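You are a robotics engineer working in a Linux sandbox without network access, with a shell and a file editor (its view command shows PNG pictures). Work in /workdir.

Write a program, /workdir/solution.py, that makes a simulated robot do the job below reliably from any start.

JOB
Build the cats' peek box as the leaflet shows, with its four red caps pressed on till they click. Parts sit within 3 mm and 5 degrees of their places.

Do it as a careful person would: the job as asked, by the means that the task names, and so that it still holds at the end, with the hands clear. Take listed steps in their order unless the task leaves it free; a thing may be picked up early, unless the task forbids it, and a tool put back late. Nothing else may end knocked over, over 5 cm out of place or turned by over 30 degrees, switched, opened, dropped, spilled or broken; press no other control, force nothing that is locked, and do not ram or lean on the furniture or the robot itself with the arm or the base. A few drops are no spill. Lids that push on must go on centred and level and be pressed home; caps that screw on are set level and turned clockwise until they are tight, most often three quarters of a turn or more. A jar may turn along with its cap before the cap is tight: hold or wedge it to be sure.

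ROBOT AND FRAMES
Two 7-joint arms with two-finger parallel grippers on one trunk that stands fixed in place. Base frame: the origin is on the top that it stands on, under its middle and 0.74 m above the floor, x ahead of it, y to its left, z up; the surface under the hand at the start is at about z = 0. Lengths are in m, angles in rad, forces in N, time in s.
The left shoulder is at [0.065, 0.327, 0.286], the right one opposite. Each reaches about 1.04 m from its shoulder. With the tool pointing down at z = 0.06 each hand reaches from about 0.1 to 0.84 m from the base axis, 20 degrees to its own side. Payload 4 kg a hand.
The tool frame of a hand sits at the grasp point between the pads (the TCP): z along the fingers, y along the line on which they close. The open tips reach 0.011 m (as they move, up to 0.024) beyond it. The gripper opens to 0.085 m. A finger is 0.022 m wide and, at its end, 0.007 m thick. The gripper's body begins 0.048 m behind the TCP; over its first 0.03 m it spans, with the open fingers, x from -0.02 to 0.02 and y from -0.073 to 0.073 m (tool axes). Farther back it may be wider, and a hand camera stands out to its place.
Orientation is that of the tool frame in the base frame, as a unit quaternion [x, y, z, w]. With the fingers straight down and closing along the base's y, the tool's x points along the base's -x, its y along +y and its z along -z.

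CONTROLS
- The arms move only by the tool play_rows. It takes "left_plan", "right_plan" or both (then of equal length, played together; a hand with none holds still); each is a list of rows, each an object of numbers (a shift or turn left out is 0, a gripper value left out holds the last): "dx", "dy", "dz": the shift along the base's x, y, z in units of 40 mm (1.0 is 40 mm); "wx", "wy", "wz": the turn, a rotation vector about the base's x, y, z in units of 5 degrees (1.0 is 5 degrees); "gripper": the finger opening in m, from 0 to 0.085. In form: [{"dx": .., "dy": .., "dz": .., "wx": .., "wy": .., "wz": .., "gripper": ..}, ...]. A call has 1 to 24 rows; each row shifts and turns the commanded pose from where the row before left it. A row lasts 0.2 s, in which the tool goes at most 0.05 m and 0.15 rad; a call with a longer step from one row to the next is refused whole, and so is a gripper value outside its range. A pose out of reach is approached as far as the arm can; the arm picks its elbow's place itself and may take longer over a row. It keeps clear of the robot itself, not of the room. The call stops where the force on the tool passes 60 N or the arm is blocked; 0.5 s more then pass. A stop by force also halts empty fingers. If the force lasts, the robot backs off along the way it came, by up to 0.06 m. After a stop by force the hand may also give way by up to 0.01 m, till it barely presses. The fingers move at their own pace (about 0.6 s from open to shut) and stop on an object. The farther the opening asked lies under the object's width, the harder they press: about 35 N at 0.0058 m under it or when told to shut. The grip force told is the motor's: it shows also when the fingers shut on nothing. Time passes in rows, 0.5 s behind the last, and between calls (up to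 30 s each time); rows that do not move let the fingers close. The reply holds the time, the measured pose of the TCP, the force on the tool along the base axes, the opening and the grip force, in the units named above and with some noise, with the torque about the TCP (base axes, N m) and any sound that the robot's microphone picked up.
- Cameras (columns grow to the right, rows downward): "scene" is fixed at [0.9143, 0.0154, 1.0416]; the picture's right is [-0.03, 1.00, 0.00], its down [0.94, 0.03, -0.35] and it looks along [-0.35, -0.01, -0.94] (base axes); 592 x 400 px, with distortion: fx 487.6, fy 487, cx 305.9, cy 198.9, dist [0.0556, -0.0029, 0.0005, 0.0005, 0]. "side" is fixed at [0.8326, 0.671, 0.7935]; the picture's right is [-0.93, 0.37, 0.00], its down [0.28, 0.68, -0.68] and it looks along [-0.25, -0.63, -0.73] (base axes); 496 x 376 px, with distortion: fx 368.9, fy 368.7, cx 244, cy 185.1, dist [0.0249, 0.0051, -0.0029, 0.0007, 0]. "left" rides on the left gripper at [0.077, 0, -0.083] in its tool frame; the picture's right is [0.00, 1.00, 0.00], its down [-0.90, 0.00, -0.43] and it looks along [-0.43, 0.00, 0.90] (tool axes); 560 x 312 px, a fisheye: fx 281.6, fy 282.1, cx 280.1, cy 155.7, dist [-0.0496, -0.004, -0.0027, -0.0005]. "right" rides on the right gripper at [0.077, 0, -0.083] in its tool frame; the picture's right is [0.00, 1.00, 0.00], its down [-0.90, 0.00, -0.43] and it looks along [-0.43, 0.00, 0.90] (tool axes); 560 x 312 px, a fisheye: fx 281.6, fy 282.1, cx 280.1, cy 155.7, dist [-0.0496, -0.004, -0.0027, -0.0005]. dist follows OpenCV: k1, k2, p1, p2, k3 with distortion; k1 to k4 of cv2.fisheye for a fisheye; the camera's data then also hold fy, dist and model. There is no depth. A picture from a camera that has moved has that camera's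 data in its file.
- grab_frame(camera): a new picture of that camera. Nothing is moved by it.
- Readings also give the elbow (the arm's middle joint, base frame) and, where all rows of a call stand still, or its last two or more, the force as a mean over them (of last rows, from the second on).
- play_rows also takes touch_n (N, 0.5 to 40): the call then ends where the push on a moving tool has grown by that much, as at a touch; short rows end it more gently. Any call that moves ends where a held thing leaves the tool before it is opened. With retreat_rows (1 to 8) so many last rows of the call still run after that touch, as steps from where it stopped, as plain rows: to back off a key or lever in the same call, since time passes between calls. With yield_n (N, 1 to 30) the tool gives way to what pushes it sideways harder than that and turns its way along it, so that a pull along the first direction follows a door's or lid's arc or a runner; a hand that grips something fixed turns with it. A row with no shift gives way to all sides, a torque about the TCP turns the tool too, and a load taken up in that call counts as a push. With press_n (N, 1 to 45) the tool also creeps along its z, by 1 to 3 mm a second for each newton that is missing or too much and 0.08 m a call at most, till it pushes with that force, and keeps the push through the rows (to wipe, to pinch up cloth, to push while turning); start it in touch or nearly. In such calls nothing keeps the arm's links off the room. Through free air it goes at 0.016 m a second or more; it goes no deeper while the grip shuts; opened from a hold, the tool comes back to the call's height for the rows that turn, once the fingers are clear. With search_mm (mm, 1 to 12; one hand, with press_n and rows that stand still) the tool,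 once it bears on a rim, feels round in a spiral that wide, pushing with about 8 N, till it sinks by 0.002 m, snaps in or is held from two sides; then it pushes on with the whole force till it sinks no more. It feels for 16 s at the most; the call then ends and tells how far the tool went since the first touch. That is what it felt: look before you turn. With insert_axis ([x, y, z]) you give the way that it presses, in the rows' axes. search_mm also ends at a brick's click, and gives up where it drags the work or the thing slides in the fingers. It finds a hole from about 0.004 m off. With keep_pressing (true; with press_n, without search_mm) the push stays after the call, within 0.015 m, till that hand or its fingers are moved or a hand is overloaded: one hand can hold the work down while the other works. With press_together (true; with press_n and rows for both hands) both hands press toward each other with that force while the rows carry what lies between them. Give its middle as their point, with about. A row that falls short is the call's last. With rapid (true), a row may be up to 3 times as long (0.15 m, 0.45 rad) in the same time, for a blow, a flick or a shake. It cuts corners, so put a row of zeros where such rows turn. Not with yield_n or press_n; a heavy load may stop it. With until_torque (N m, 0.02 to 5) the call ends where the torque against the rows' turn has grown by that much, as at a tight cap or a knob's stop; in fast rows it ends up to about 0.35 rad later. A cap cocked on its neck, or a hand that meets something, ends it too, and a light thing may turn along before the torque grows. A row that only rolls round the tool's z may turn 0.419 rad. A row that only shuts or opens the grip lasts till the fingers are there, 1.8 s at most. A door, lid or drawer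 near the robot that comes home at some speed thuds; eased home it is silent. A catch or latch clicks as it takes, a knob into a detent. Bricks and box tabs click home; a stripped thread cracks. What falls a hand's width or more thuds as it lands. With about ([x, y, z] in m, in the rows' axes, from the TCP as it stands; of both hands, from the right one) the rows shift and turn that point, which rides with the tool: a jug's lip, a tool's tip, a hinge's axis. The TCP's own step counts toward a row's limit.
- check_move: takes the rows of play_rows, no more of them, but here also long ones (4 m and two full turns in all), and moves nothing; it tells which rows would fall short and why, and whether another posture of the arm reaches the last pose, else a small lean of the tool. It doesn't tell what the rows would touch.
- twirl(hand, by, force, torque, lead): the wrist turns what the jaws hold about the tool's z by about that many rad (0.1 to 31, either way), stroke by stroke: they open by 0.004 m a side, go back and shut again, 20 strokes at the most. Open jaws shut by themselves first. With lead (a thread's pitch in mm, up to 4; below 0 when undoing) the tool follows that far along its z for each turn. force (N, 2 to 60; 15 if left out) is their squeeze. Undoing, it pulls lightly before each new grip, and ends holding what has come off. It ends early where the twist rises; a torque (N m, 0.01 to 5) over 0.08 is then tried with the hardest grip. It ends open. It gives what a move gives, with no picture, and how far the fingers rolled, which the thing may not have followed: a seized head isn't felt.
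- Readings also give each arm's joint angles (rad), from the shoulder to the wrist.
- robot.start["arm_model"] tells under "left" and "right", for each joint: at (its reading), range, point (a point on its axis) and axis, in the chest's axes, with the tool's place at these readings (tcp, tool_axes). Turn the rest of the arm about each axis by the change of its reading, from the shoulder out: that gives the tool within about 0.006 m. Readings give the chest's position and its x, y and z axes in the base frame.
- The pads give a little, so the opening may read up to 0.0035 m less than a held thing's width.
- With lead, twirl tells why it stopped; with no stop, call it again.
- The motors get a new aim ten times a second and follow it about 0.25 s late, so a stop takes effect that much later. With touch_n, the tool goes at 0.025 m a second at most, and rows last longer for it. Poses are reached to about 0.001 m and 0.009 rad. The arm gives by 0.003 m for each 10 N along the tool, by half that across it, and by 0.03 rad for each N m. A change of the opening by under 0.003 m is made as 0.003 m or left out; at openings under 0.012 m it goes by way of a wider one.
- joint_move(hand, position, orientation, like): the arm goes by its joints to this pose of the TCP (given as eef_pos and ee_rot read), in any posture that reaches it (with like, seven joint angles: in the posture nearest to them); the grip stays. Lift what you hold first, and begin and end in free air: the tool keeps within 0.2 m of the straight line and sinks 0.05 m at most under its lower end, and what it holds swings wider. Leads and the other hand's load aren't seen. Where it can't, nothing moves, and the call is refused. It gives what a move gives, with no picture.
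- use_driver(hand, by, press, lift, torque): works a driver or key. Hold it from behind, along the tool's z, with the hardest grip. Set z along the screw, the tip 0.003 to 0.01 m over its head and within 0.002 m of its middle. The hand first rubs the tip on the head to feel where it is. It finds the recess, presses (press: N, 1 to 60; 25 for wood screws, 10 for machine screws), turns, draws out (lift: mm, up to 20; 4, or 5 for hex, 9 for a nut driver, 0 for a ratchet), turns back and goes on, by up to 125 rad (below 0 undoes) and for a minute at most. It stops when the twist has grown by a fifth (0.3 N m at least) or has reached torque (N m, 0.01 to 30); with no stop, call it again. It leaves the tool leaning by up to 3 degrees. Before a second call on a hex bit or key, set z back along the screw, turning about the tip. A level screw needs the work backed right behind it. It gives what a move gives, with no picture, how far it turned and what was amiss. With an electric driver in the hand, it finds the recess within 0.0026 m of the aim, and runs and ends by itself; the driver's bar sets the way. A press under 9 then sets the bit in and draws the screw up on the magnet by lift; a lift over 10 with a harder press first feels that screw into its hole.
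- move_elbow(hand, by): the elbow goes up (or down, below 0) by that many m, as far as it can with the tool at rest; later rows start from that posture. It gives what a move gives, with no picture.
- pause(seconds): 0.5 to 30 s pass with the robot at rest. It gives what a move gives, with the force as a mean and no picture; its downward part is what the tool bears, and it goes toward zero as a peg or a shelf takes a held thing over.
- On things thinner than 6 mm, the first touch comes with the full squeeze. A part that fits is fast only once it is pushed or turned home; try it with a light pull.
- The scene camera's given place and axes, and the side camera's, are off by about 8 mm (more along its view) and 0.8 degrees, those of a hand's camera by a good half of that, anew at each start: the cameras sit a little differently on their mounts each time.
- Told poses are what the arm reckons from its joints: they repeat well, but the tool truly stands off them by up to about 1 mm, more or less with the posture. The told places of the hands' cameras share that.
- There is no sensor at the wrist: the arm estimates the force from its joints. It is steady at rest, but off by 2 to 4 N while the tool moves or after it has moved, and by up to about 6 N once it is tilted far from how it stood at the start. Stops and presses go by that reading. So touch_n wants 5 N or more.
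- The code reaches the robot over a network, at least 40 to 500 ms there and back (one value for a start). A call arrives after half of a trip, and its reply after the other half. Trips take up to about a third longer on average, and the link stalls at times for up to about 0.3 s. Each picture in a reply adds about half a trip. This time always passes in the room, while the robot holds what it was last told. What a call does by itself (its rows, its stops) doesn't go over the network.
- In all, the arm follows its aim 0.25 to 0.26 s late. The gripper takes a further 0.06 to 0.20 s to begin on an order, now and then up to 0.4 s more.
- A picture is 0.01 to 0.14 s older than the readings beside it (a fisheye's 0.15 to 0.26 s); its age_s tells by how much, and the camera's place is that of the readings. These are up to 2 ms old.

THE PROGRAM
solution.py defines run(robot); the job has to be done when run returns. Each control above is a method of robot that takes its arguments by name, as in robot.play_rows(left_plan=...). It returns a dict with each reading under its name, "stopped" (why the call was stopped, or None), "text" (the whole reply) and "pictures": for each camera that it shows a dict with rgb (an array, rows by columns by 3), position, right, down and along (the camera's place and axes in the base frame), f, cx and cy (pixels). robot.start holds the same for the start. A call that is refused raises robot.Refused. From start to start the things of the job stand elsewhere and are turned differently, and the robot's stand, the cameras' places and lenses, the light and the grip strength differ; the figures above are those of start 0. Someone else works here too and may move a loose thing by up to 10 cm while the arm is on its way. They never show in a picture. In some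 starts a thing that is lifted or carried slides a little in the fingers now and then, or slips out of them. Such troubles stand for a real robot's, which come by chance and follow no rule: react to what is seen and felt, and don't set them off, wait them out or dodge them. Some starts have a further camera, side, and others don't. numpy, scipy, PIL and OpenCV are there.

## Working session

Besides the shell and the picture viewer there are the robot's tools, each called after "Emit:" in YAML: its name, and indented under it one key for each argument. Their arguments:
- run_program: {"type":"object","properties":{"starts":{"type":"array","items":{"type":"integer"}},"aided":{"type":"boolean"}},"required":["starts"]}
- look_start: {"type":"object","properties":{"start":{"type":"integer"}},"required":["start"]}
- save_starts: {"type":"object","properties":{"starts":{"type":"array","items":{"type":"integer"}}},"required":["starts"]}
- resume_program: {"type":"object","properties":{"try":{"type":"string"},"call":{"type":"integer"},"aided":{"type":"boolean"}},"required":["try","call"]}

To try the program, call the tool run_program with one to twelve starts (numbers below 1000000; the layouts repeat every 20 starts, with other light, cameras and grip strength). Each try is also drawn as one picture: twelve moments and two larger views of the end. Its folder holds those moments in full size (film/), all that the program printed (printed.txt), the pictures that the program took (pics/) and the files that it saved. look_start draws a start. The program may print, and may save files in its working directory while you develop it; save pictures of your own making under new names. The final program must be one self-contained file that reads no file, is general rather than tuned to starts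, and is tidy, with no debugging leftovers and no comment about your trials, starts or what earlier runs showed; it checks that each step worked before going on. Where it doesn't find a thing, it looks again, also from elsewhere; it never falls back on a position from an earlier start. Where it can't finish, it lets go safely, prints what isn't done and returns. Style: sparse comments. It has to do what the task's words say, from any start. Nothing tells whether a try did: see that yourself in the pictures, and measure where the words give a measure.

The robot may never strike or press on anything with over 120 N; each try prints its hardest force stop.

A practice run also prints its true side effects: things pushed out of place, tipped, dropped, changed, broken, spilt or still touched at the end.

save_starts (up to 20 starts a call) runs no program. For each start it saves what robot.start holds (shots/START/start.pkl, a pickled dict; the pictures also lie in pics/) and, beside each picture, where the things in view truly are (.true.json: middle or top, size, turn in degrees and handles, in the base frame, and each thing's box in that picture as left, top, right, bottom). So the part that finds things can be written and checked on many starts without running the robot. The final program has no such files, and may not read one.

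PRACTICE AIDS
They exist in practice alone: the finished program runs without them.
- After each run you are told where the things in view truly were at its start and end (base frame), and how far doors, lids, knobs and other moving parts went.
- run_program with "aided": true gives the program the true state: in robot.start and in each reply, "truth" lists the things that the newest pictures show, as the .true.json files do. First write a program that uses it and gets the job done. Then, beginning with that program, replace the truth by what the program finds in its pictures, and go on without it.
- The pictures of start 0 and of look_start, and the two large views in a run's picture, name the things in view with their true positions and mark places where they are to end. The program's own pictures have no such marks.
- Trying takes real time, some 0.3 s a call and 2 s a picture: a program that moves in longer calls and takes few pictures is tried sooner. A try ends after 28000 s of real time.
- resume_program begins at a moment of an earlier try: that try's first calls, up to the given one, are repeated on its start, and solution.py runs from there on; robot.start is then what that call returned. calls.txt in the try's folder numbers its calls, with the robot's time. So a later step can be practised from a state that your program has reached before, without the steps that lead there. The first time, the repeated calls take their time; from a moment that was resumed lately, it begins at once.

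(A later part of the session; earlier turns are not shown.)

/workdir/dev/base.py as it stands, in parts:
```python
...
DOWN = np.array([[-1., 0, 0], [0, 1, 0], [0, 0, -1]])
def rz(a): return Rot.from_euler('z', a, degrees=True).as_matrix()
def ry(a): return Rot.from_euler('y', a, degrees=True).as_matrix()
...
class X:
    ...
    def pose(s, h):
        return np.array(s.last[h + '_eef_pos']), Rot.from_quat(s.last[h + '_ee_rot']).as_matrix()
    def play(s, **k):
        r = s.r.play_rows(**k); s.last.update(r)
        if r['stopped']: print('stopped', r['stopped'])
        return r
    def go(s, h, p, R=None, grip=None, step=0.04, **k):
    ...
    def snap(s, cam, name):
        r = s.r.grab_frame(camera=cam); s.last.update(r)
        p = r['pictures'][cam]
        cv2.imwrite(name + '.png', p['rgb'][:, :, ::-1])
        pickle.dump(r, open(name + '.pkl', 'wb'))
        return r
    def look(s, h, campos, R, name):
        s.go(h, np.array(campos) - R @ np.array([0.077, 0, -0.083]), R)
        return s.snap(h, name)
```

View /workdir/v.png

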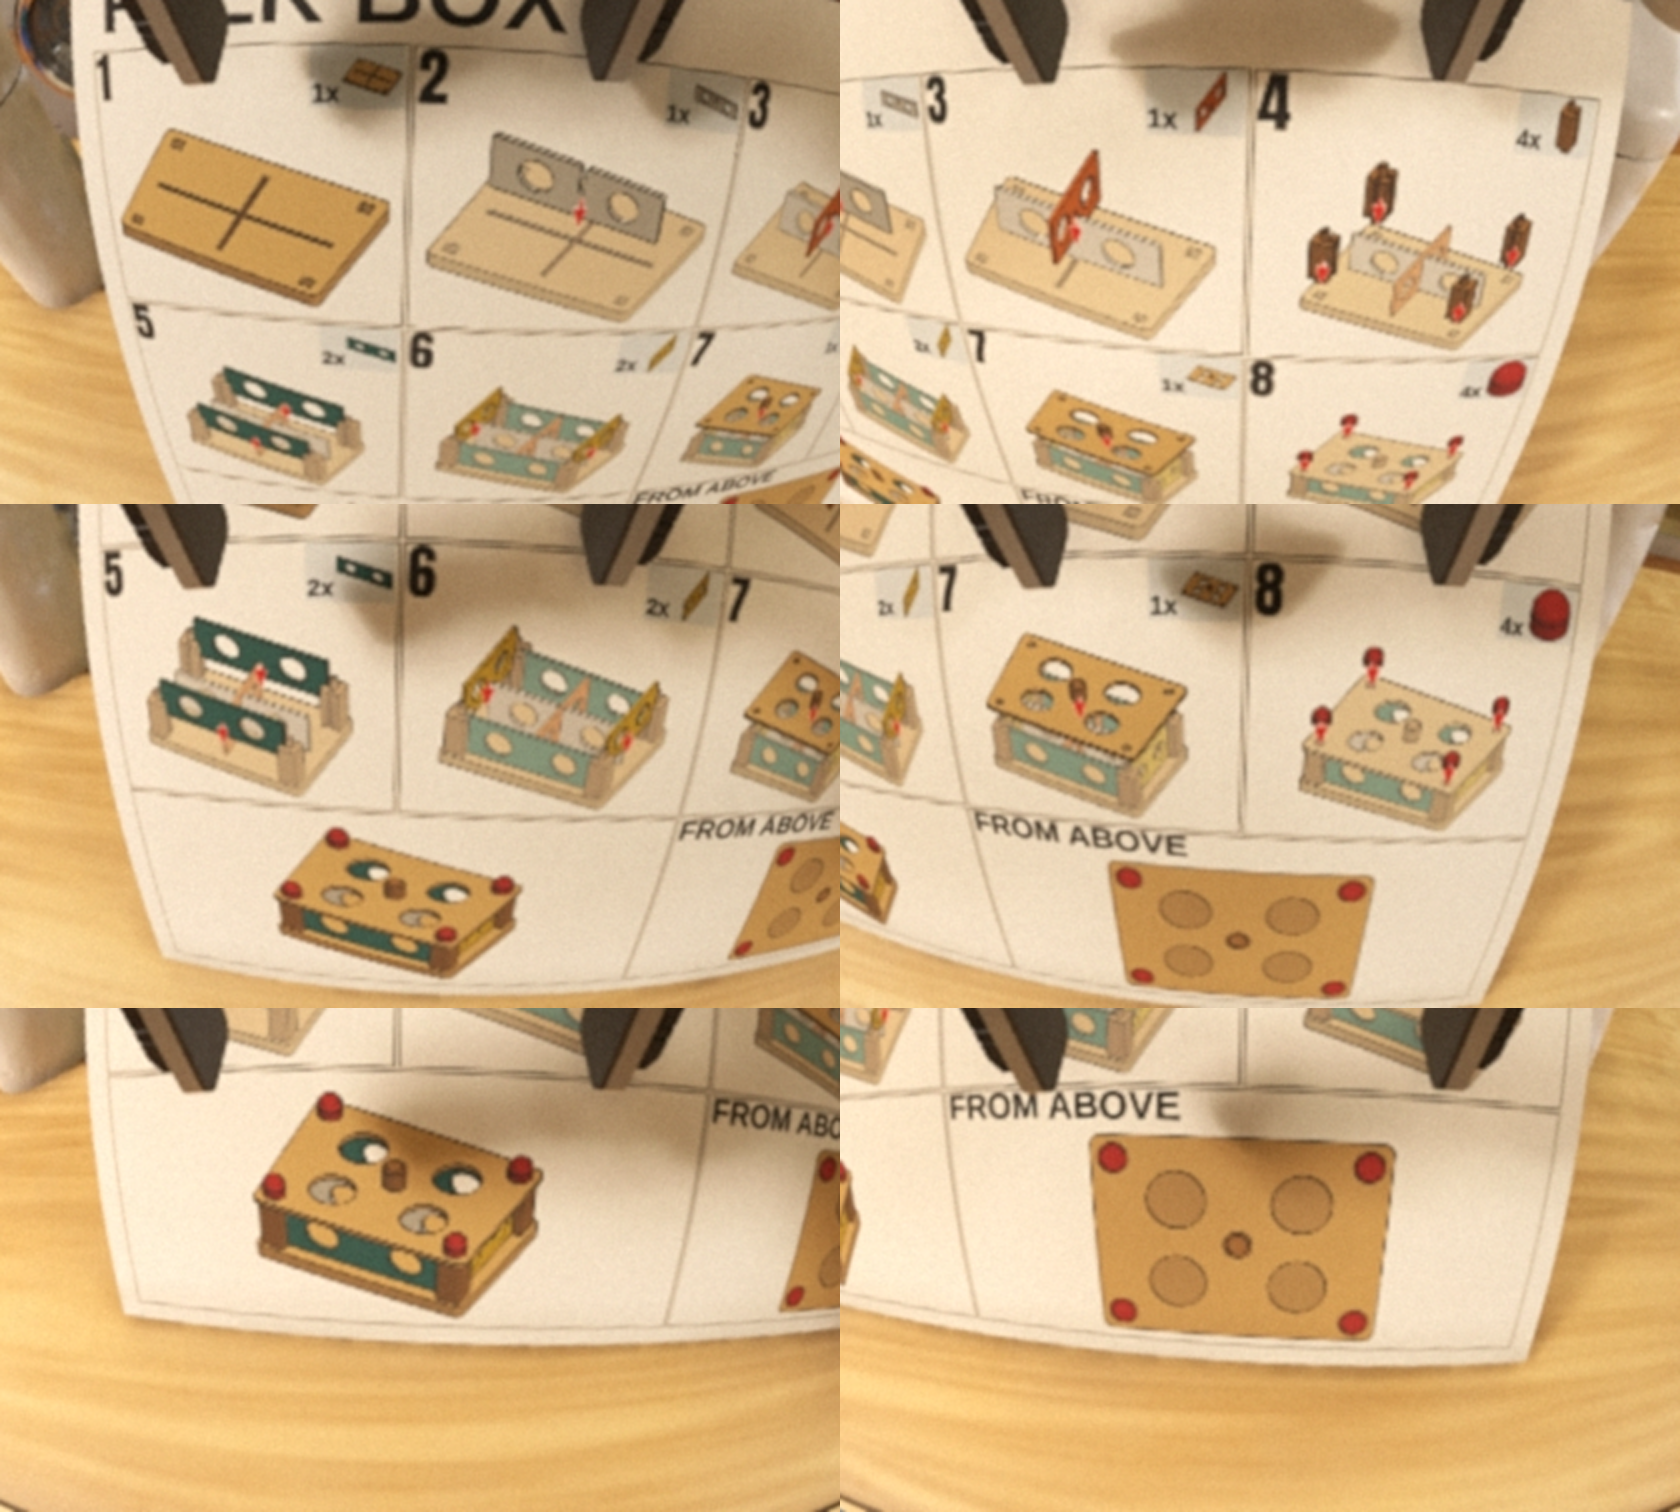

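```bash
cd /workdir; cat > dev/e1.py <<'E'
def run(robot):
    x = X(robot)
    def see(h, tgt, R, d, name):
        al = R @ np.array([-0.43, 0, 0.903])
        x.look(h, np.array(tgt) - al * d, R, name)
        print(name, x.last[h+'_eef_pos'], x.last[h+'_ee_rot'], x.last[h+'_joint angles'])
    x.go('left', [0.45, 0.45, 0.3], DOWN)
    see('right', [0.5, 0.08, 0.026], DOWN, 0.22, 'floor_a')
    see('right', [0.5, 0.08, 0.026], ry(25)@DOWN, 0.2, 'floor_b')
    see('right', [0.44, -0.01, 0.026], DOWN, 0.135, 'floor_c')
    see('right', [0.56, -0.01, 0.026], DOWN, 0.135, 'floor_d')
    see('right', [0.648, -0.01, 0.026], DOWN, 0.135, 'cap')
    x.go('right', [0.55, -0.05, 0.16], DOWN)
    see('right', [0.635, -0.107, 0.08], DOWN, 0.15, 'post_a')
    see('right', [0.635, -0.107, 0.08], ry(20)@DOWN, 0.15, 'post_b')
    see('right', [0.635, -0.107, 0.08], rz(-60)@DOWN, 0.15, 'post_c')
    see('right', [0.628, -0.369, 0.07], DOWN, 0.16, 'post_d')
    see('right', [0.524, -0.404, 0.013], DOWN, 0.2, 'lie_a')
    see('right', [0.524, -0.404, 0.013], rz(-90)@DOWN, 0.16, 'lie_b')
    x.go('right', [0.5, -0.35, 0.18], rz(-90)@DOWN)
    see('right', [0.465, -0.205, 0.026], DOWN, 0.22, 'lid_a')
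    see('right', [0.465, -0.205, 0.026], ry(-25)@DOWN, 0.2, 'lid_b')
    see('left', [0.43, 0.355, 0.05], DOWN, 0.19, 'wall_a')
    see('left', [0.53, 0.355, 0.05], DOWN, 0.19, 'wall_b')
    see('left', [0.63, 0.355, 0.05], DOWN, 0.19, 'wall_c')
    see('left', [0.55, 0.355, 0.05], rz(90)@DOWN, 0.19, 'wall_d')
    see('left', [0.6, 0.355, 0.05], rz(179)@DOWN, 0.19, 'wall_e')
    see('left', [0.65, 0.355, 0.05], ry(15)@rz(179)@DOWN, 0.17, 'wall_f')
E
cat dev/base.py dev/e1.py > solution.py
```

```text
(no output)
```

Emit:
run_program:
  starts: [1]

```text
start 1: the program ran to its end; ended at 49 s after 41 calls; force stops 0; side effects: none; picture: runs/004_start1/film.png
truly, at the start (base frame, m): corner post middle [0.628, -0.369, 0.042], turned 157.0 degrees; corner post middle [0.595, -0.404, 0.013], turned -159.0 degrees; corner post middle [0.524, -0.404, 0.013], turned 165.0 degrees; corner post middle [0.635, -0.107, 0.053], turned -180.0 degrees; long wall middle [0.455, 0.355, 0.038], turned 90.0 degrees; short wall middle [0.555, 0.355, 0.039], turned 90.0 degrees; long wall middle [0.405, 0.355, 0.038], turned 90.0 degrees; short wall middle [0.505, 0.355, 0.039], turned 90.0 degrees; long divider middle [0.655, 0.355, 0.04], turned 90.0 degrees; short divider middle [0.605, 0.355, 0.041], turned 90.0 degrees; peek box lid middle [0.465, -0.205, 0.033], turned 90.0 degrees; post cap middle [0.648, -0.01, 0.02], turned 90.0 degrees; post cap middle [0.686, -0.125, 0.02], turned 55.0 degrees; post cap middle [0.648, 0.11, 0.02], turned 90.0 degrees; post cap middle [0.691, 0.082, 0.02], turned 68.0 degrees; peek box floor middle [0.5, 0.08, 0.018], turned 90.0 degrees
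truly, at the end (base frame, m): corner post middle [0.628, -0.369, 0.042], turned 157.0 degrees; corner post middle [0.595, -0.404, 0.013], turned -159.0 degrees; corner post middle [0.524, -0.404, 0.013], turned 165.0 degrees; corner post middle [0.635, -0.107, 0.053], turned -180.0 degrees; long wall middle [0.455, 0.355, 0.038], turned 90.0 degrees; short wall middle [0.555, 0.355, 0.039], turned 90.0 degrees; long wall middle [0.405, 0.355, 0.038], turned 90.0 degrees; short wall middle [0.505, 0.355, 0.039], turned 90.0 degrees; long divider middle [0.655, 0.355, 0.04], turned 90.0 degrees; short divider middle [0.605, 0.355, 0.041], turned 90.0 degrees; peek box lid middle [0.465, -0.205, 0.033], turned 90.0 degrees; post cap middle [0.648, -0.01, 0.02], turned 90.0 degrees; post cap middle [0.686, -0.125, 0.02], turned 55.0 degrees; post cap middle [0.648, 0.11, 0.02], turned 90.0 degrees; post cap middle [0.691, 0.082, 0.02], turned 68.0 degrees; peek box leaflet middle [0.206, 0.031, 0.133], turned 84.0 degrees
floor_a [0.4824, 0.08, 0.1417] [-0.001, 1.0, -0.002, 0.0] [0.525, 0.864, -0.518, 1.173, 0.417, 1.208, 2.107]
floor_b [0.532, 0.0793, 0.1176] [0.001, 0.977, 0.003, -0.214] [0.593, 1.405, 0.04, 0.028, -0.312, 2.056, 2.463]
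floor_c [0.4603, -0.0092, 0.0654] [0.001, 1.0, -0.001, -0.003] [0.801, 0.757, 0.211, 1.588, -0.202, 0.824, 2.634]
floor_d [0.5782, -0.0093, 0.064] [0.001, 1.0, -0.001, -0.003] [0.649, 0.944, 0.208, 1.166, -0.195, 1.056, 2.712]
cap [0.6672, -0.0109, 0.0652] [0.0, 1.0, 0.003, 0.001] [0.536, 1.141, 0.187, 0.712, -0.182, 1.297, 2.733]
post_a [0.6474, -0.1078, 0.1313] [0.0, 1.0, -0.001, -0.003] [0.449, 0.913, 0.211, 0.997, -0.176, 1.253, 2.882]
post_b [0.661, -0.106, 0.1269] [-0.001, 0.991, 0.001, -0.134] [0.323, 1.302, 0.115, 0.176, -0.197, 1.92, 2.822]
post_c [0.6409, -0.1189, 0.1329] [0.501, 0.866, 0.005, -0.003] [0.487, 0.887, 0.33, 1.07, -0.281, 1.223, 1.916]
post_d [0.6366, -0.3678, 0.1317] [-0.001, 1.0, 0.0, 0.002] [-0.206, 0.805, -0.272, 1.253, 0.218, 1.11, 3.063]
lie_a [0.5136, -0.4047, 0.1107] [-0.001, 1.0, -0.002, 0.003] [-0.56, 0.674, -0.614, 1.74, 0.489, 0.878, 2.876]
lie_b [0.5256, -0.4113, 0.0731] [0.708, 0.706, 0.002, -0.002] [-0.298, 0.682, -0.182, 1.728, 0.159, 0.747, 1.606]
lid_a [0.4476, -0.2055, 0.1413] [-0.001, 1.0, -0.001, 0.002] [-0.127, 0.52, -0.62, 1.876, 0.394, 0.864, 2.454]
lid_b [0.4159, -0.2056, 0.1105] [0.0, 0.977, 0.0, 0.214] [0.904, 0.36, 0.511, 2.429, 1.192, 0.012, 1.497]
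wall_a [0.4248, 0.3561, 0.1398] [0.0, 1.0, 0.0, 0.0] [-0.784, 0.593, -1.023, 1.998, 0.646, 0.916, 2.559]
wall_b [0.5255, 0.355, 0.1374] [0.0, 1.0, 0.0, -0.001] [-0.614, 0.763, -0.941, 1.669, 0.686, 1.075, 2.604]
wall_c [0.6248, 0.3549, 0.1385] [0.0, 1.0, 0.0, -0.002] [-0.461, 0.927, -0.883, 1.278, 0.707, 1.255, 2.71]
wall_d [0.5507, 0.3502, 0.1393] [0.707, -0.707, -0.004, -0.002] [-0.36, 0.667, -0.522, 1.585, 0.386, 0.997, 1.286]
wall_e [0.6051, 0.3552, 0.1382] [1.0, -0.01, -0.001, 0.0] [-0.12, 0.716, -0.127, 1.382, 0.096, 1.051, -0.005]
wall_f [0.6642, 0.3545, 0.1185] [0.992, -0.007, -0.129, 0.001] [-0.065, 1.105, -0.096, 0.654, 0.087, 1.642, 0.019]
```

```bash
cd /workdir; cat > dev/mont.py <<'E'
import cv2,numpy as np,sys
def mont(files,out='/workdir/v.png',cols=3,s=1.0,crop=None):
    ims=[]
    for f in files:
        im=cv2.imread(f) if isinstance(f,str) else f
        if crop: im=im[crop[1]:crop[3],crop[0]:crop[2]]
        im=cv2.resize(im,None,fx=s,fy=s,interpolation=cv2.INTER_CUBIC)
        if isinstance(f,str): cv2.putText(im,f.split('/')[-1][:-4],(4,16),0,0.55,(0,255,0),1)
        ims.append(im)
    h=max(i.shape[0] for i in ims);w=max(i.shape[1] for i in ims)
    ims=[np.pad(i,((0,h-i.shape[0]),(0,w-i.shape[1]),(0,0))) for i in ims]
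    while len(ims)%cols: ims.append(np.zeros_like(ims[0]))
    cv2.imwrite(out,np.vstack([np.hstack(ims[i:i+cols]) for i in range(0,len(ims),cols)]))
if __name__=='__main__':
    a=sys.argv[1:]
    crop=None if a[2]=='-' else list(map(int,a[2].split(',')))
    mont(a[3:],cols=int(a[0]),s=float(a[1]),crop=crop)
E
cd runs/004_start1; python3 ../../dev/mont.py 3 1.4 80,0,480,312 floor_{a,c,d}.png cap.png post_{a,b,c,d}.png lie_{a,b}.png lid_{a,b}.png
```

```text
(no output)
```

View /workdir/v.png

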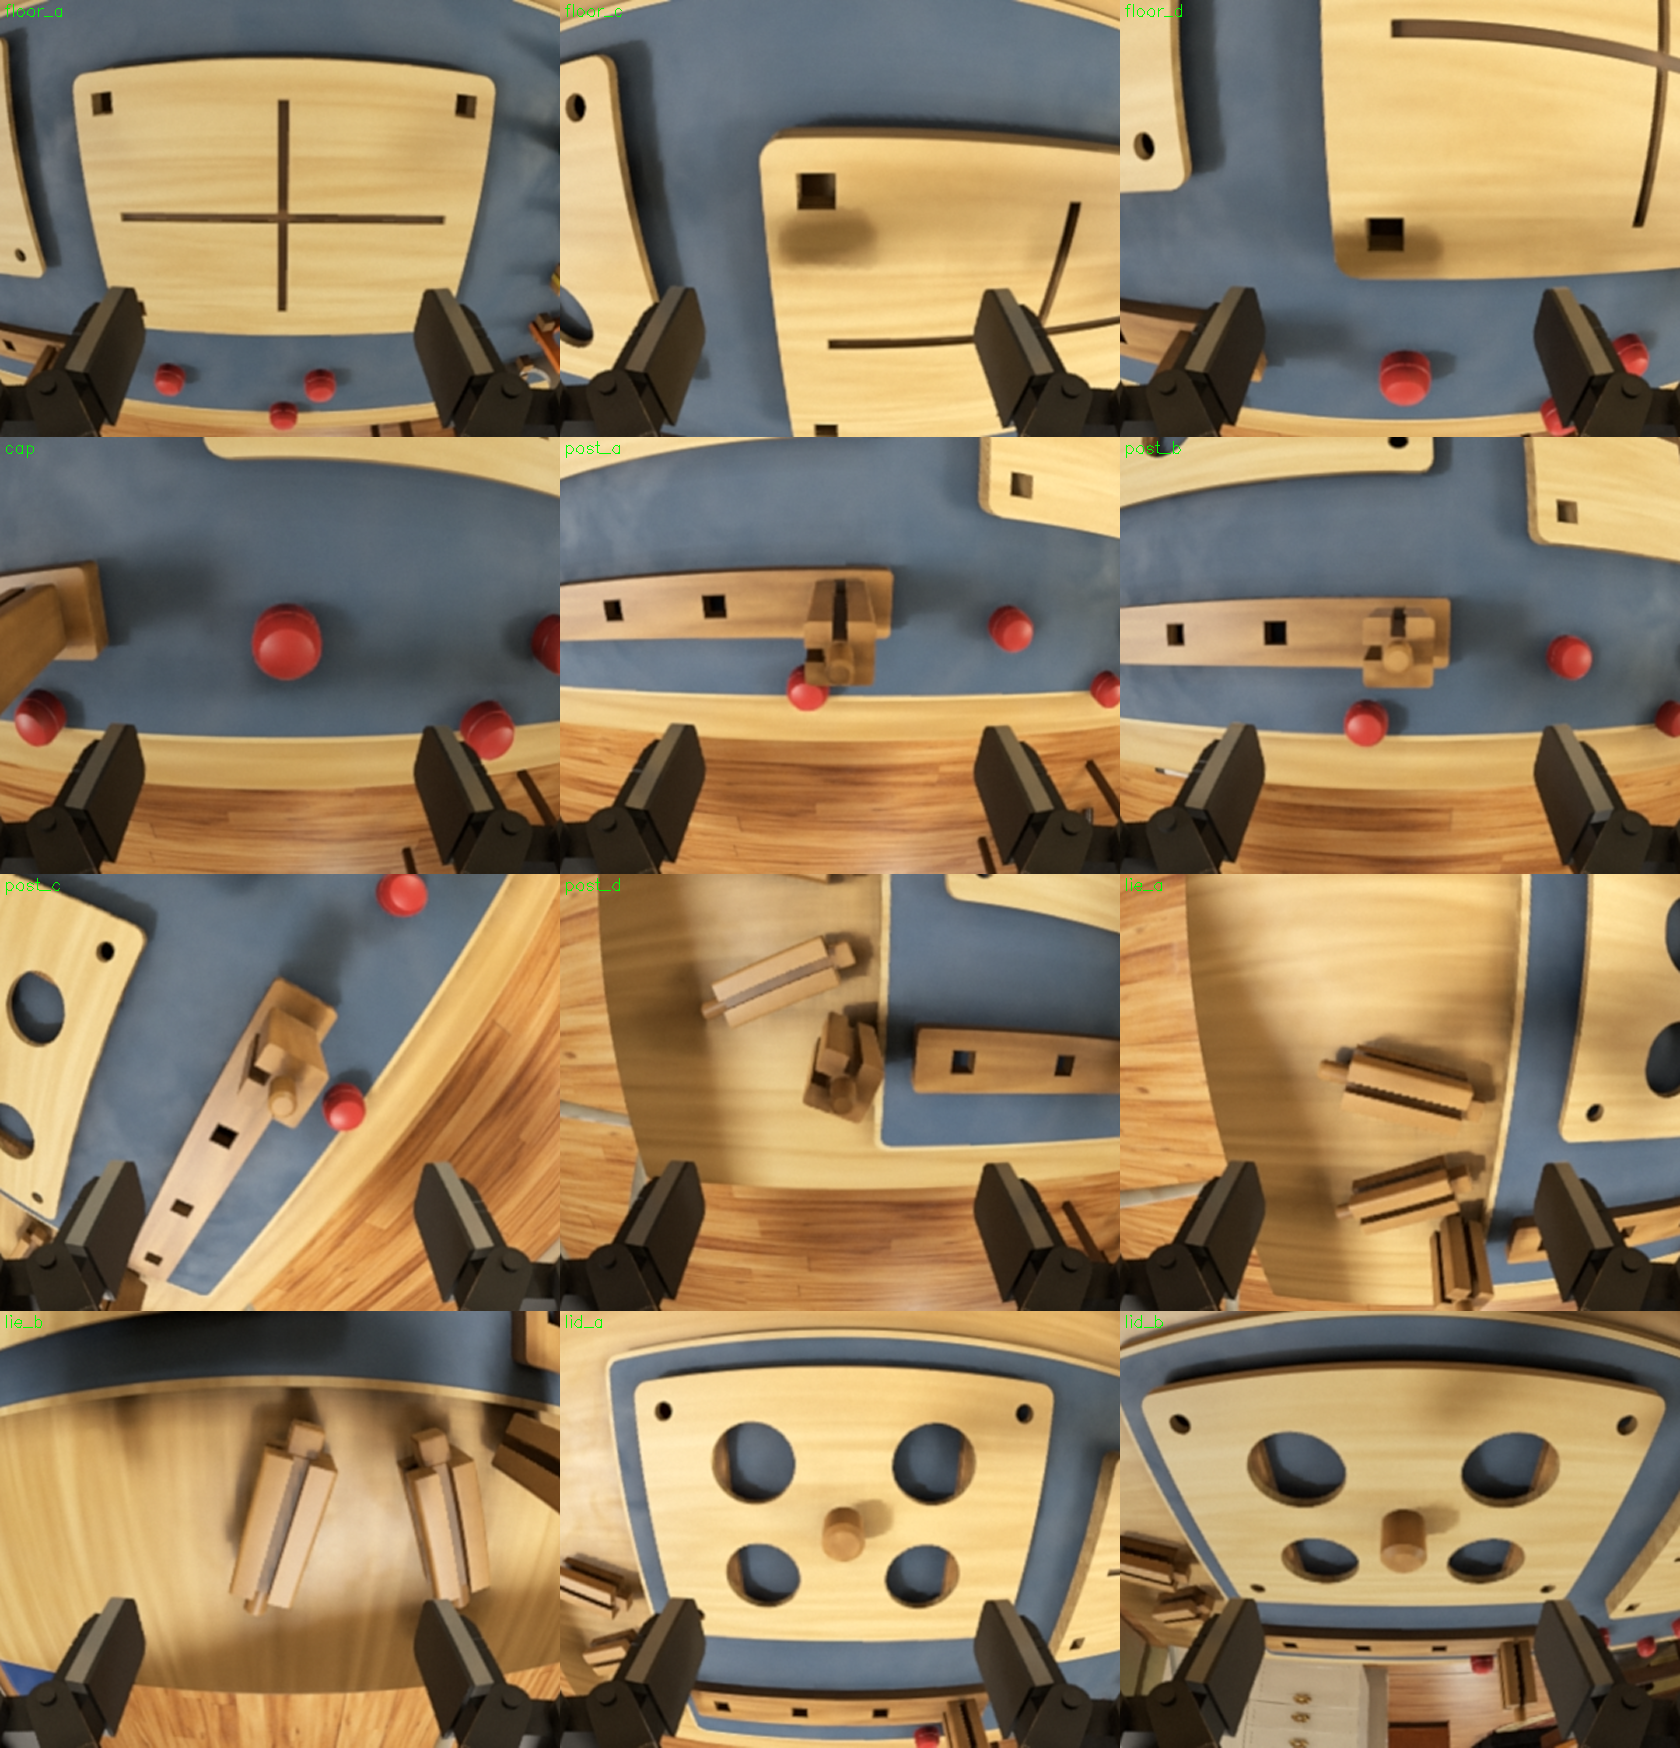

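```bash
cd /workdir/runs/004_start1; python3 ../../dev/mont.py 2 1.8 60,0,500,312 wall_{a,b,c,d,e,f}.png
```

```text
(no output)
```

View /workdir/v.png

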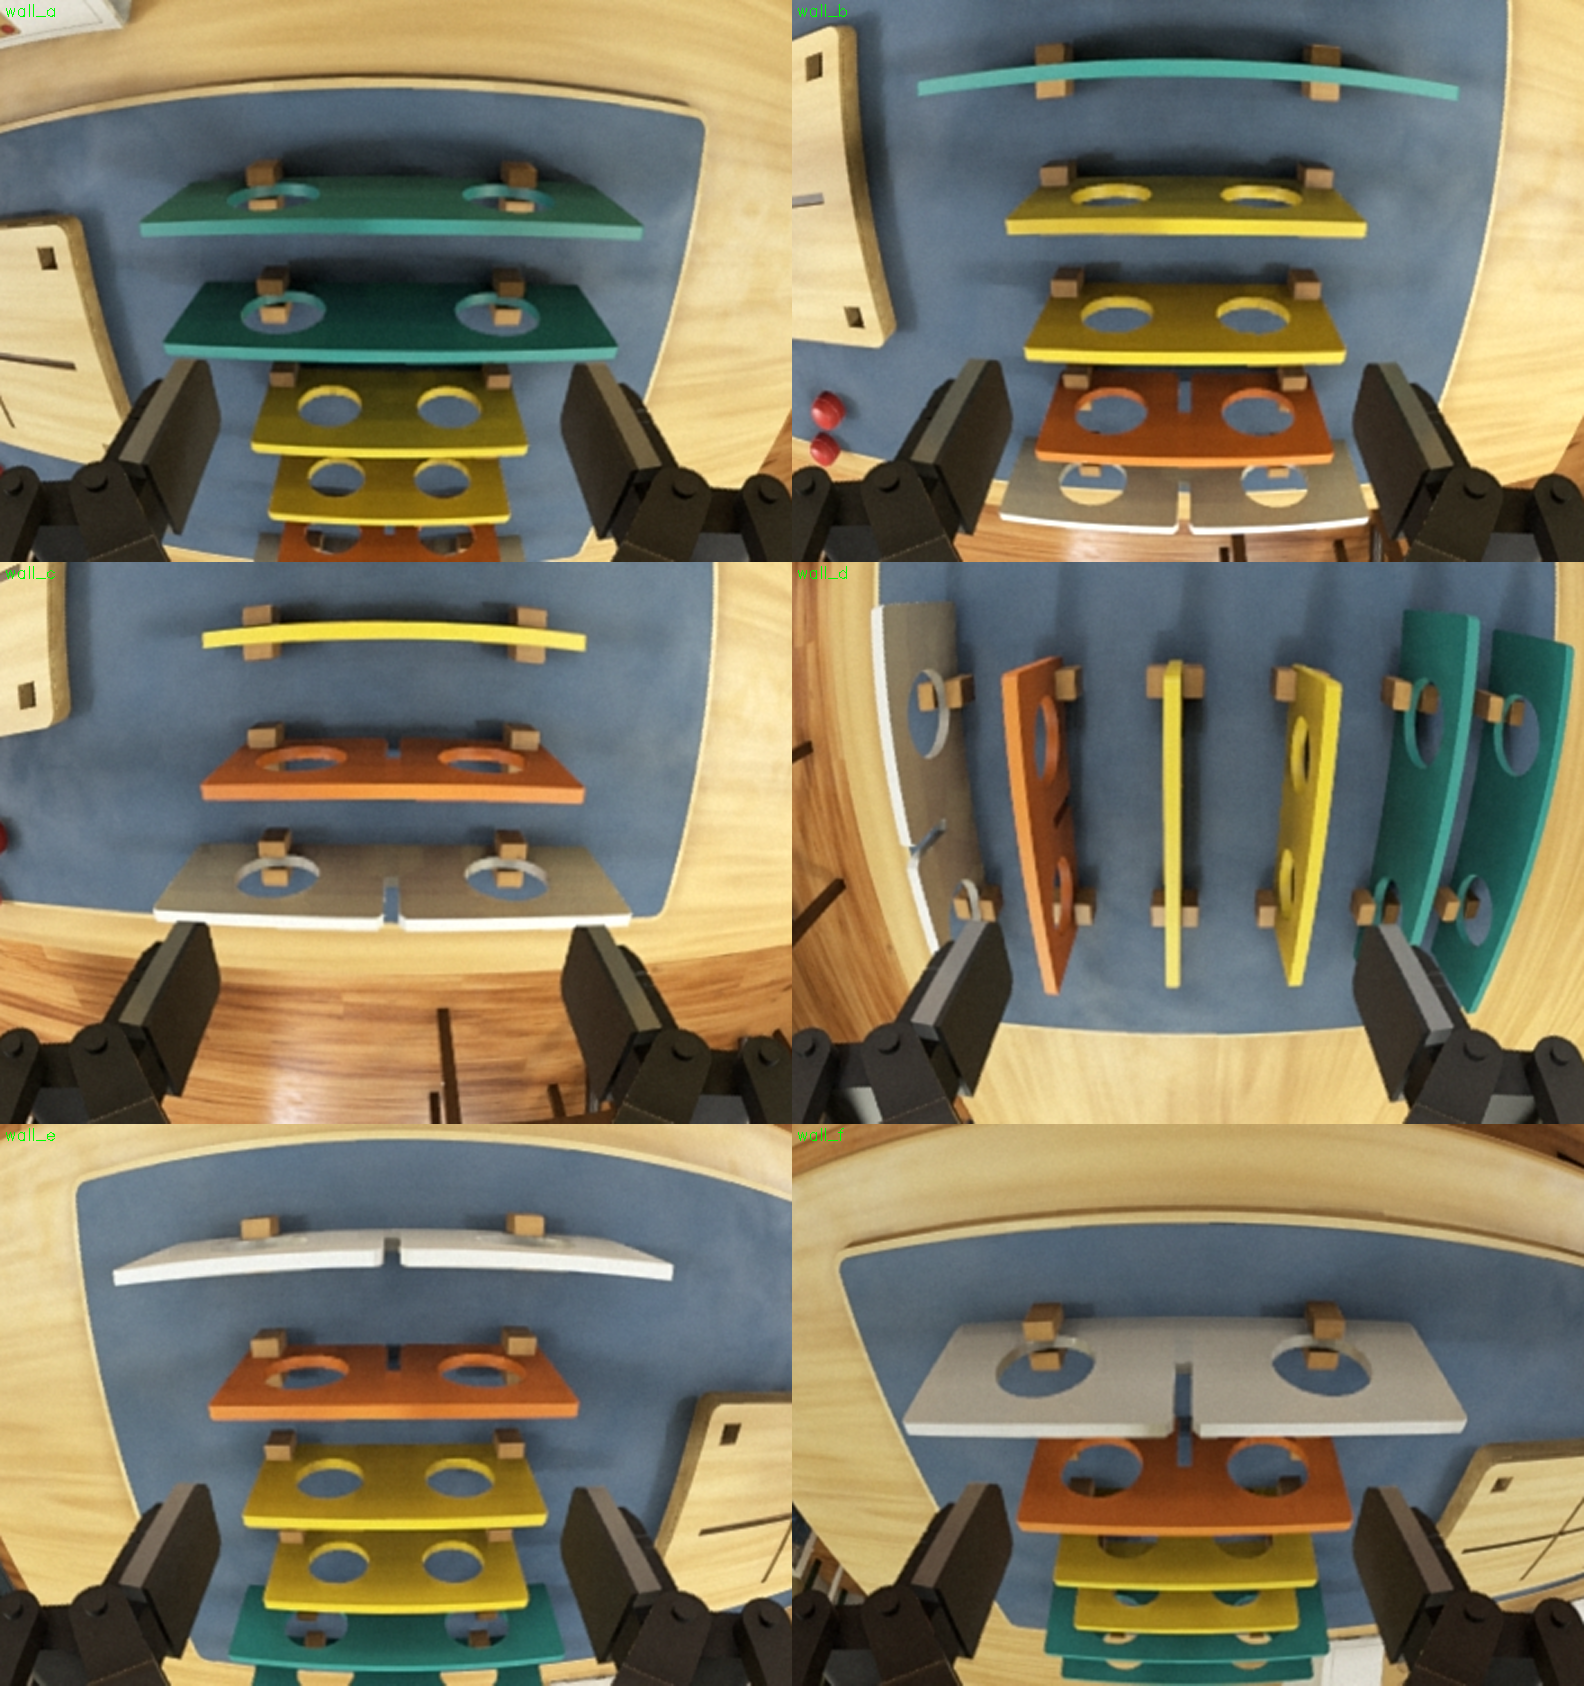

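```bash
cd /workdir; cat > dev/cam0.py <<'E'
import numpy as np,cv2,pickle
def load(f):
    r=pickle.load(open(f,'rb')); return list(r['pictures'].values())[0]
def proj(p,X):
    R=np.array([p['right'],p['down'],p['along']]); q=(X-np.array(p['position']))@R.T
    d=p['dist']
    if p['model']=='fisheye':
        r=np.hypot(q[...,0],q[...,1])+1e-12; t=np.arctan2(r,q[...,2]); t2=t*t
        s=t*(1+t2*(d[0]+t2*(d[1]+t2*(d[2]+t2*d[3]))))/r
        return np.stack([p['f']*q[...,0]*s+p['cx'],p['fy']*q[...,1]*s+p['cy']],-1)
    x=q[...,0]/q[...,2];y=q[...,1]/q[...,2];r2=x*x+y*y;k=1+r2*(d[0]+r2*(d[1]+r2*d[4]))
    return np.stack([p['f']*(x*k+2*d[2]*x*y+d[3]*(r2+2*x*x))+p['cx'],p['fy']*(y*k+d[2]*(r2+2*y*y)+2*d[3]*x*y)+p['cy']],-1)
def ortho(p,o,u,v,hu,hv,res,grid=0.01):
    a=np.arange(-hu,hu,res);b=np.arange(-hv,hv,res)
    X=np.array(o)+a[None,:,None]*np.array(u)+b[:,None,None]*np.array(v)
    m=proj(p,X).astype(np.float32)
    im=cv2.remap(p['rgb'][:,:,::-1],m[...,0],m[...,1],cv2.INTER_CUBIC)
    if grid:
        for g in np.arange(-30,31)*grid:
            for h in np.arange(-30,31)*grid:
                cv2.circle(im,(int(round((g+hu)/res)),int(round((h+hv)/res))),2 if (abs(g)<1e-6 or abs(h)<1e-6) else 1,(255,0,255),-1)
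    return im
E
cat > t.py <<'E'
import sys;sys.path.insert(0,'dev')
from cam0 import *;from mont import mont
d='runs/004_start1/'
Y=[0,1,0];Xx=[1,0,0]
a=ortho(load(d+'floor_a.pkl'),[0.5,0.08,0.026],Y,Xx,0.125,0.1,0.0003)
b=ortho(load(d+'lid_a.pkl'),[0.465,-0.205,0.024],Y,Xx,0.125,0.1,0.0003)
c=ortho(load(d+'wall_f.pkl'),[0.6575,0.355,0.04],Y,[0,0,-1],0.125,0.05,0.0003)
e=ortho(load(d+'wall_e.pkl'),[0.6075,0.355,0.04],Y,[0,0,-1],0.125,0.05,0.0003)
f=ortho(load(d+'lie_b.pkl'),[0.524,-0.404,0.026],Y,Xx,0.05,0.04,0.00012,0.005)
g=ortho(load(d+'post_b.pkl'),[0.635,-0.107,0.081],Y,Xx,0.05,0.04,0.00012,0.005)
cv2.imwrite('v.png',np.vstack([np.hstack([a,b]),np.hstack([c,e]),np.hstack([f,g])]))
E
python3 t.py
```

```text
(no output)
```

View /workdir/v.png

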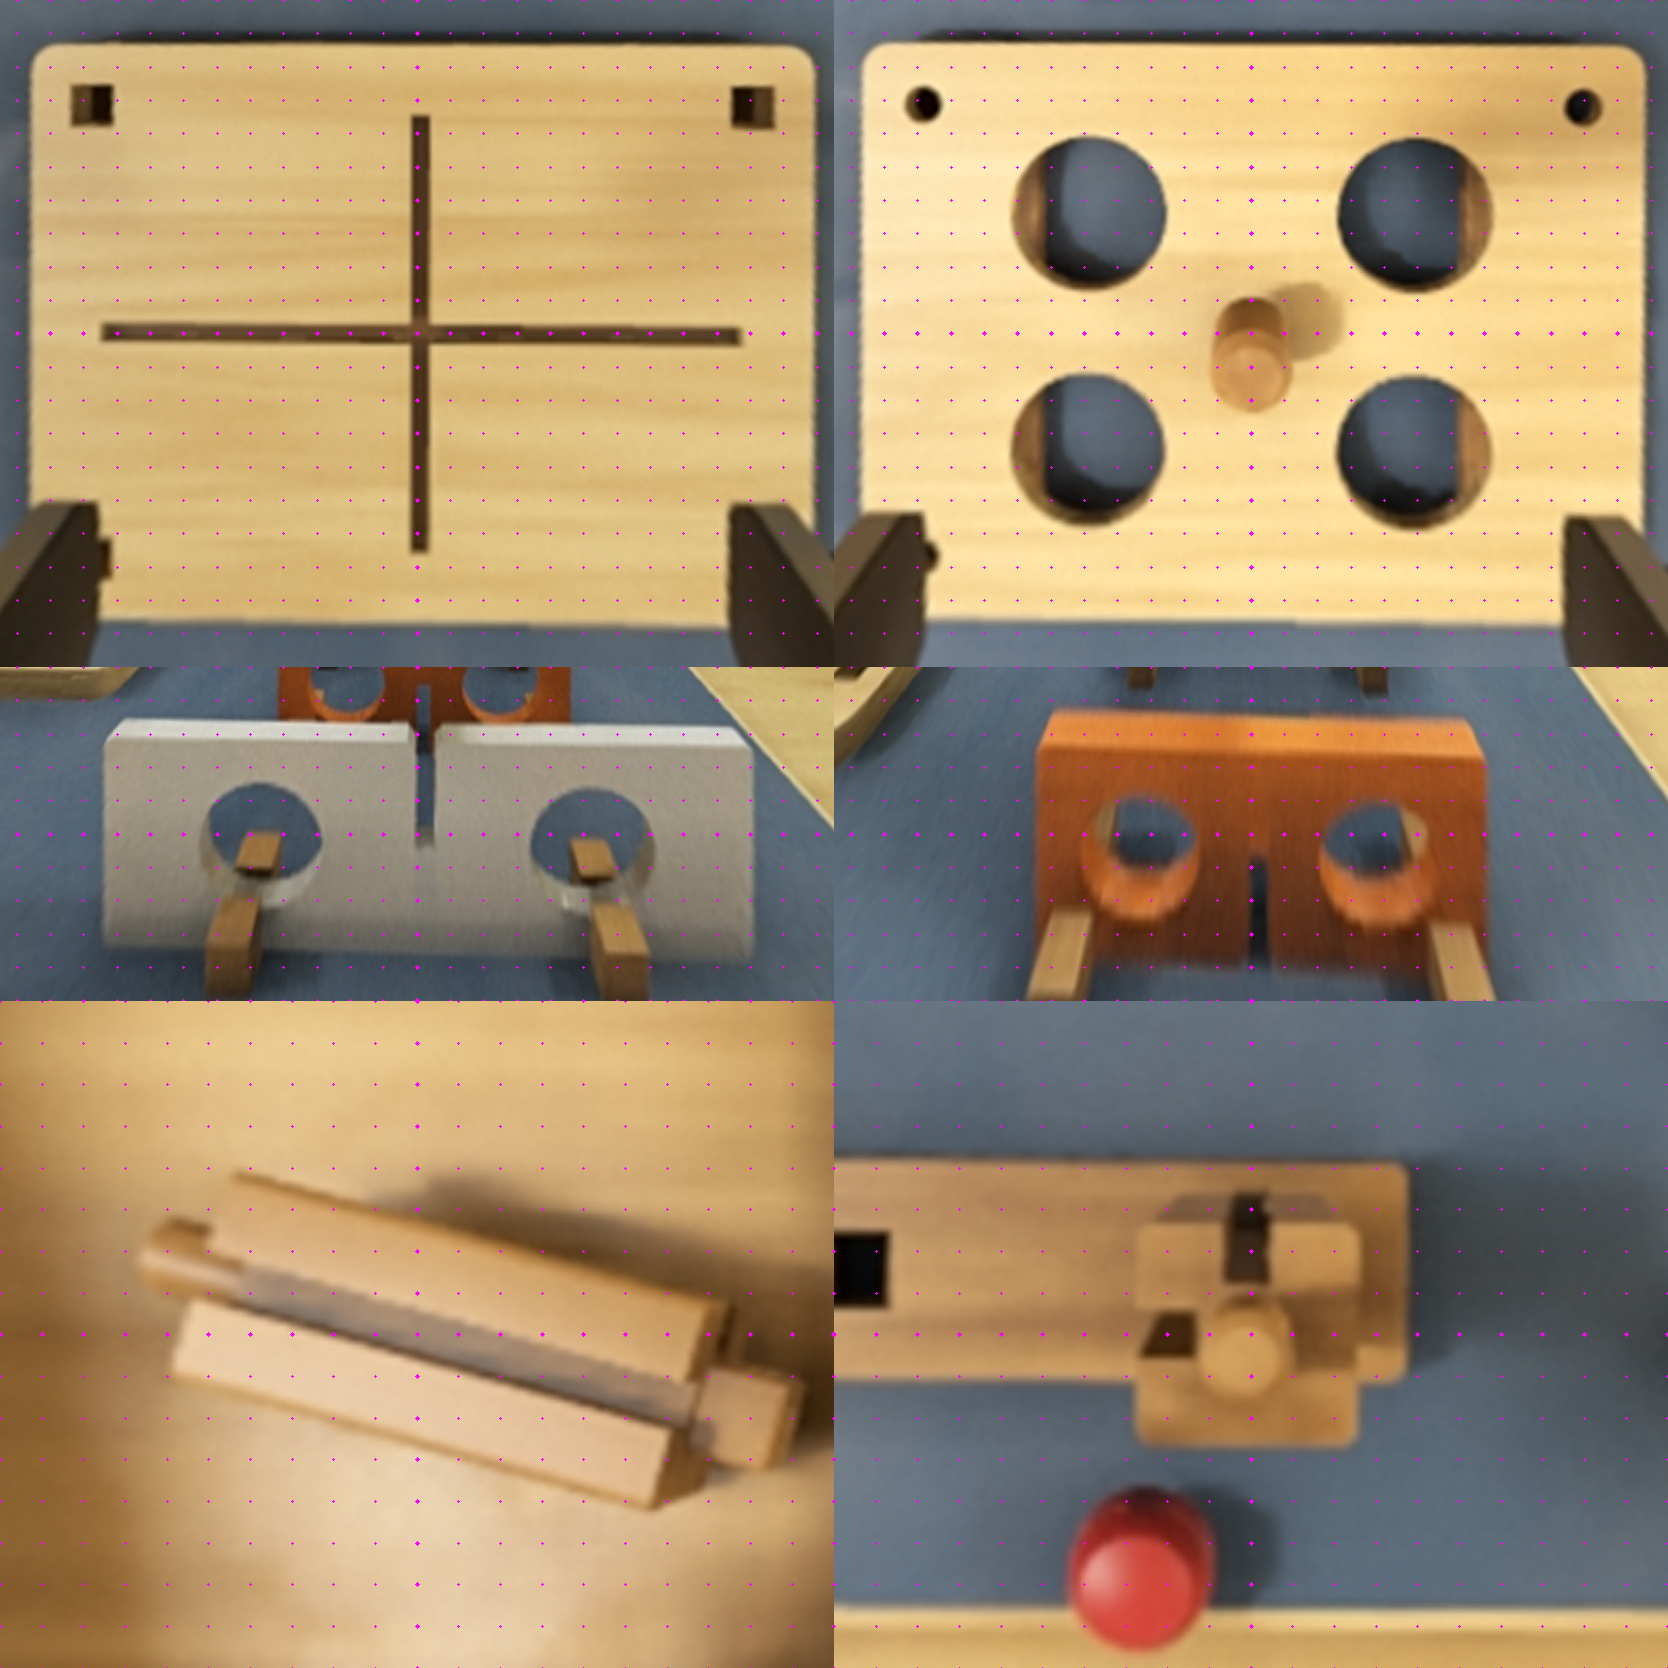

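```bash
cd /workdir
cat > dev/e1.py <<'E'
import time
def run(robot):
    x = X(robot)
    h='right'
    def show(tag, r=None):
        r = r or x.last
        p, R = x.pose(h)
        print(tag, r['clock'], np.round(p*1000,1), np.round(Rot.from_matrix(R@DOWN.T).as_rotvec()*1000,1), r[h+'_contact_force'], r[h+'_ft_torque'], r[h+'_grip_width'], r[h+'_grip_force'], r['stopped'])
    x.go('left', [0.45, 0.45, 0.3], DOWN)
    x.go(h, [0.46, 0.03, 0.1], DOWN); show('go')
    x.play(right_plan=[{}]*3); show('still')
    x.play(right_plan=[{}]*3); show('still')
    for i in range(5):
        x.play(right_plan=[{'dx':0.3/40}]); show('dx .3')
    for i in range(5):
        x.play(right_plan=[{'dx':-0.3/40}]); show('dx -.3')
    for i in range(4):
        x.play(right_plan=[{'dy':0.5/40}]); show('dy .5')
    for i in range(4):
        x.play(right_plan=[{'wz':math.degrees(0.002)/5}]); show('wz 2')
    for i in range(4):
        x.play(right_plan=[{'wz':-math.degrees(0.002)/5}]); show('wz -2')
    for i in range(3):
        x.play(right_plan=[{'wx':math.degrees(0.002)/5}]); show('wx 2')
    for i in range(4):
        x.go(h, [0.46, 0.03, 0.1], DOWN); show('go')
    for g in (0.085, 0.06, 0.04, 0.026, 0.012, 0.0):
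        x.play(right_plan=[{'gripper':g}]); show(f'grip {g}')
        x.snap(h, f'grip_{int(g*1000)}')
        x.go(h, [0.46, 0.03, 0.056], DOWN) if g < 0.07 else x.go(h, [0.46, 0.035, 0.045], DOWN)
        r = x.play(right_plan=[{'dz':-0.05}]*10, touch_n=6); show('touch')
        if g==0: print(r['text'])
        x.last.update(robot.pause(seconds=0.5)); show('pause')
        x.go(h, [0.46, 0.03, 0.1], DOWN)
    x.go(h, [0.39, 0.08, 0.1], DOWN)
    x.go(h, [0.395, 0.08, 0.038], DOWN); show('side')
    r = x.play(right_plan=[{'dx':0.05}]*10, touch_n=15); show('push')
    x.last.update(robot.pause(seconds=0.5)); show('pause')
    x.go(h, [0.39, 0.08, 0.1], DOWN)
    x.go(h, [0.48, 0.08, 0.16], DOWN)
    r = x.snap(h, 'after'); print([t for t in r['truth'] if 'floor' in t['name']])
    print(robot.check_move(right_plan=[{'dx':8.0}]))
    t=time.time(); c=time.process_time(); a=np.random.rand(1000,1000); [a@a for i in range(5)]; print(time.time()-t, time.process_time()-c)
E
cat dev/base.py dev/e1.py > solution.py
```

```text
(no output)
```

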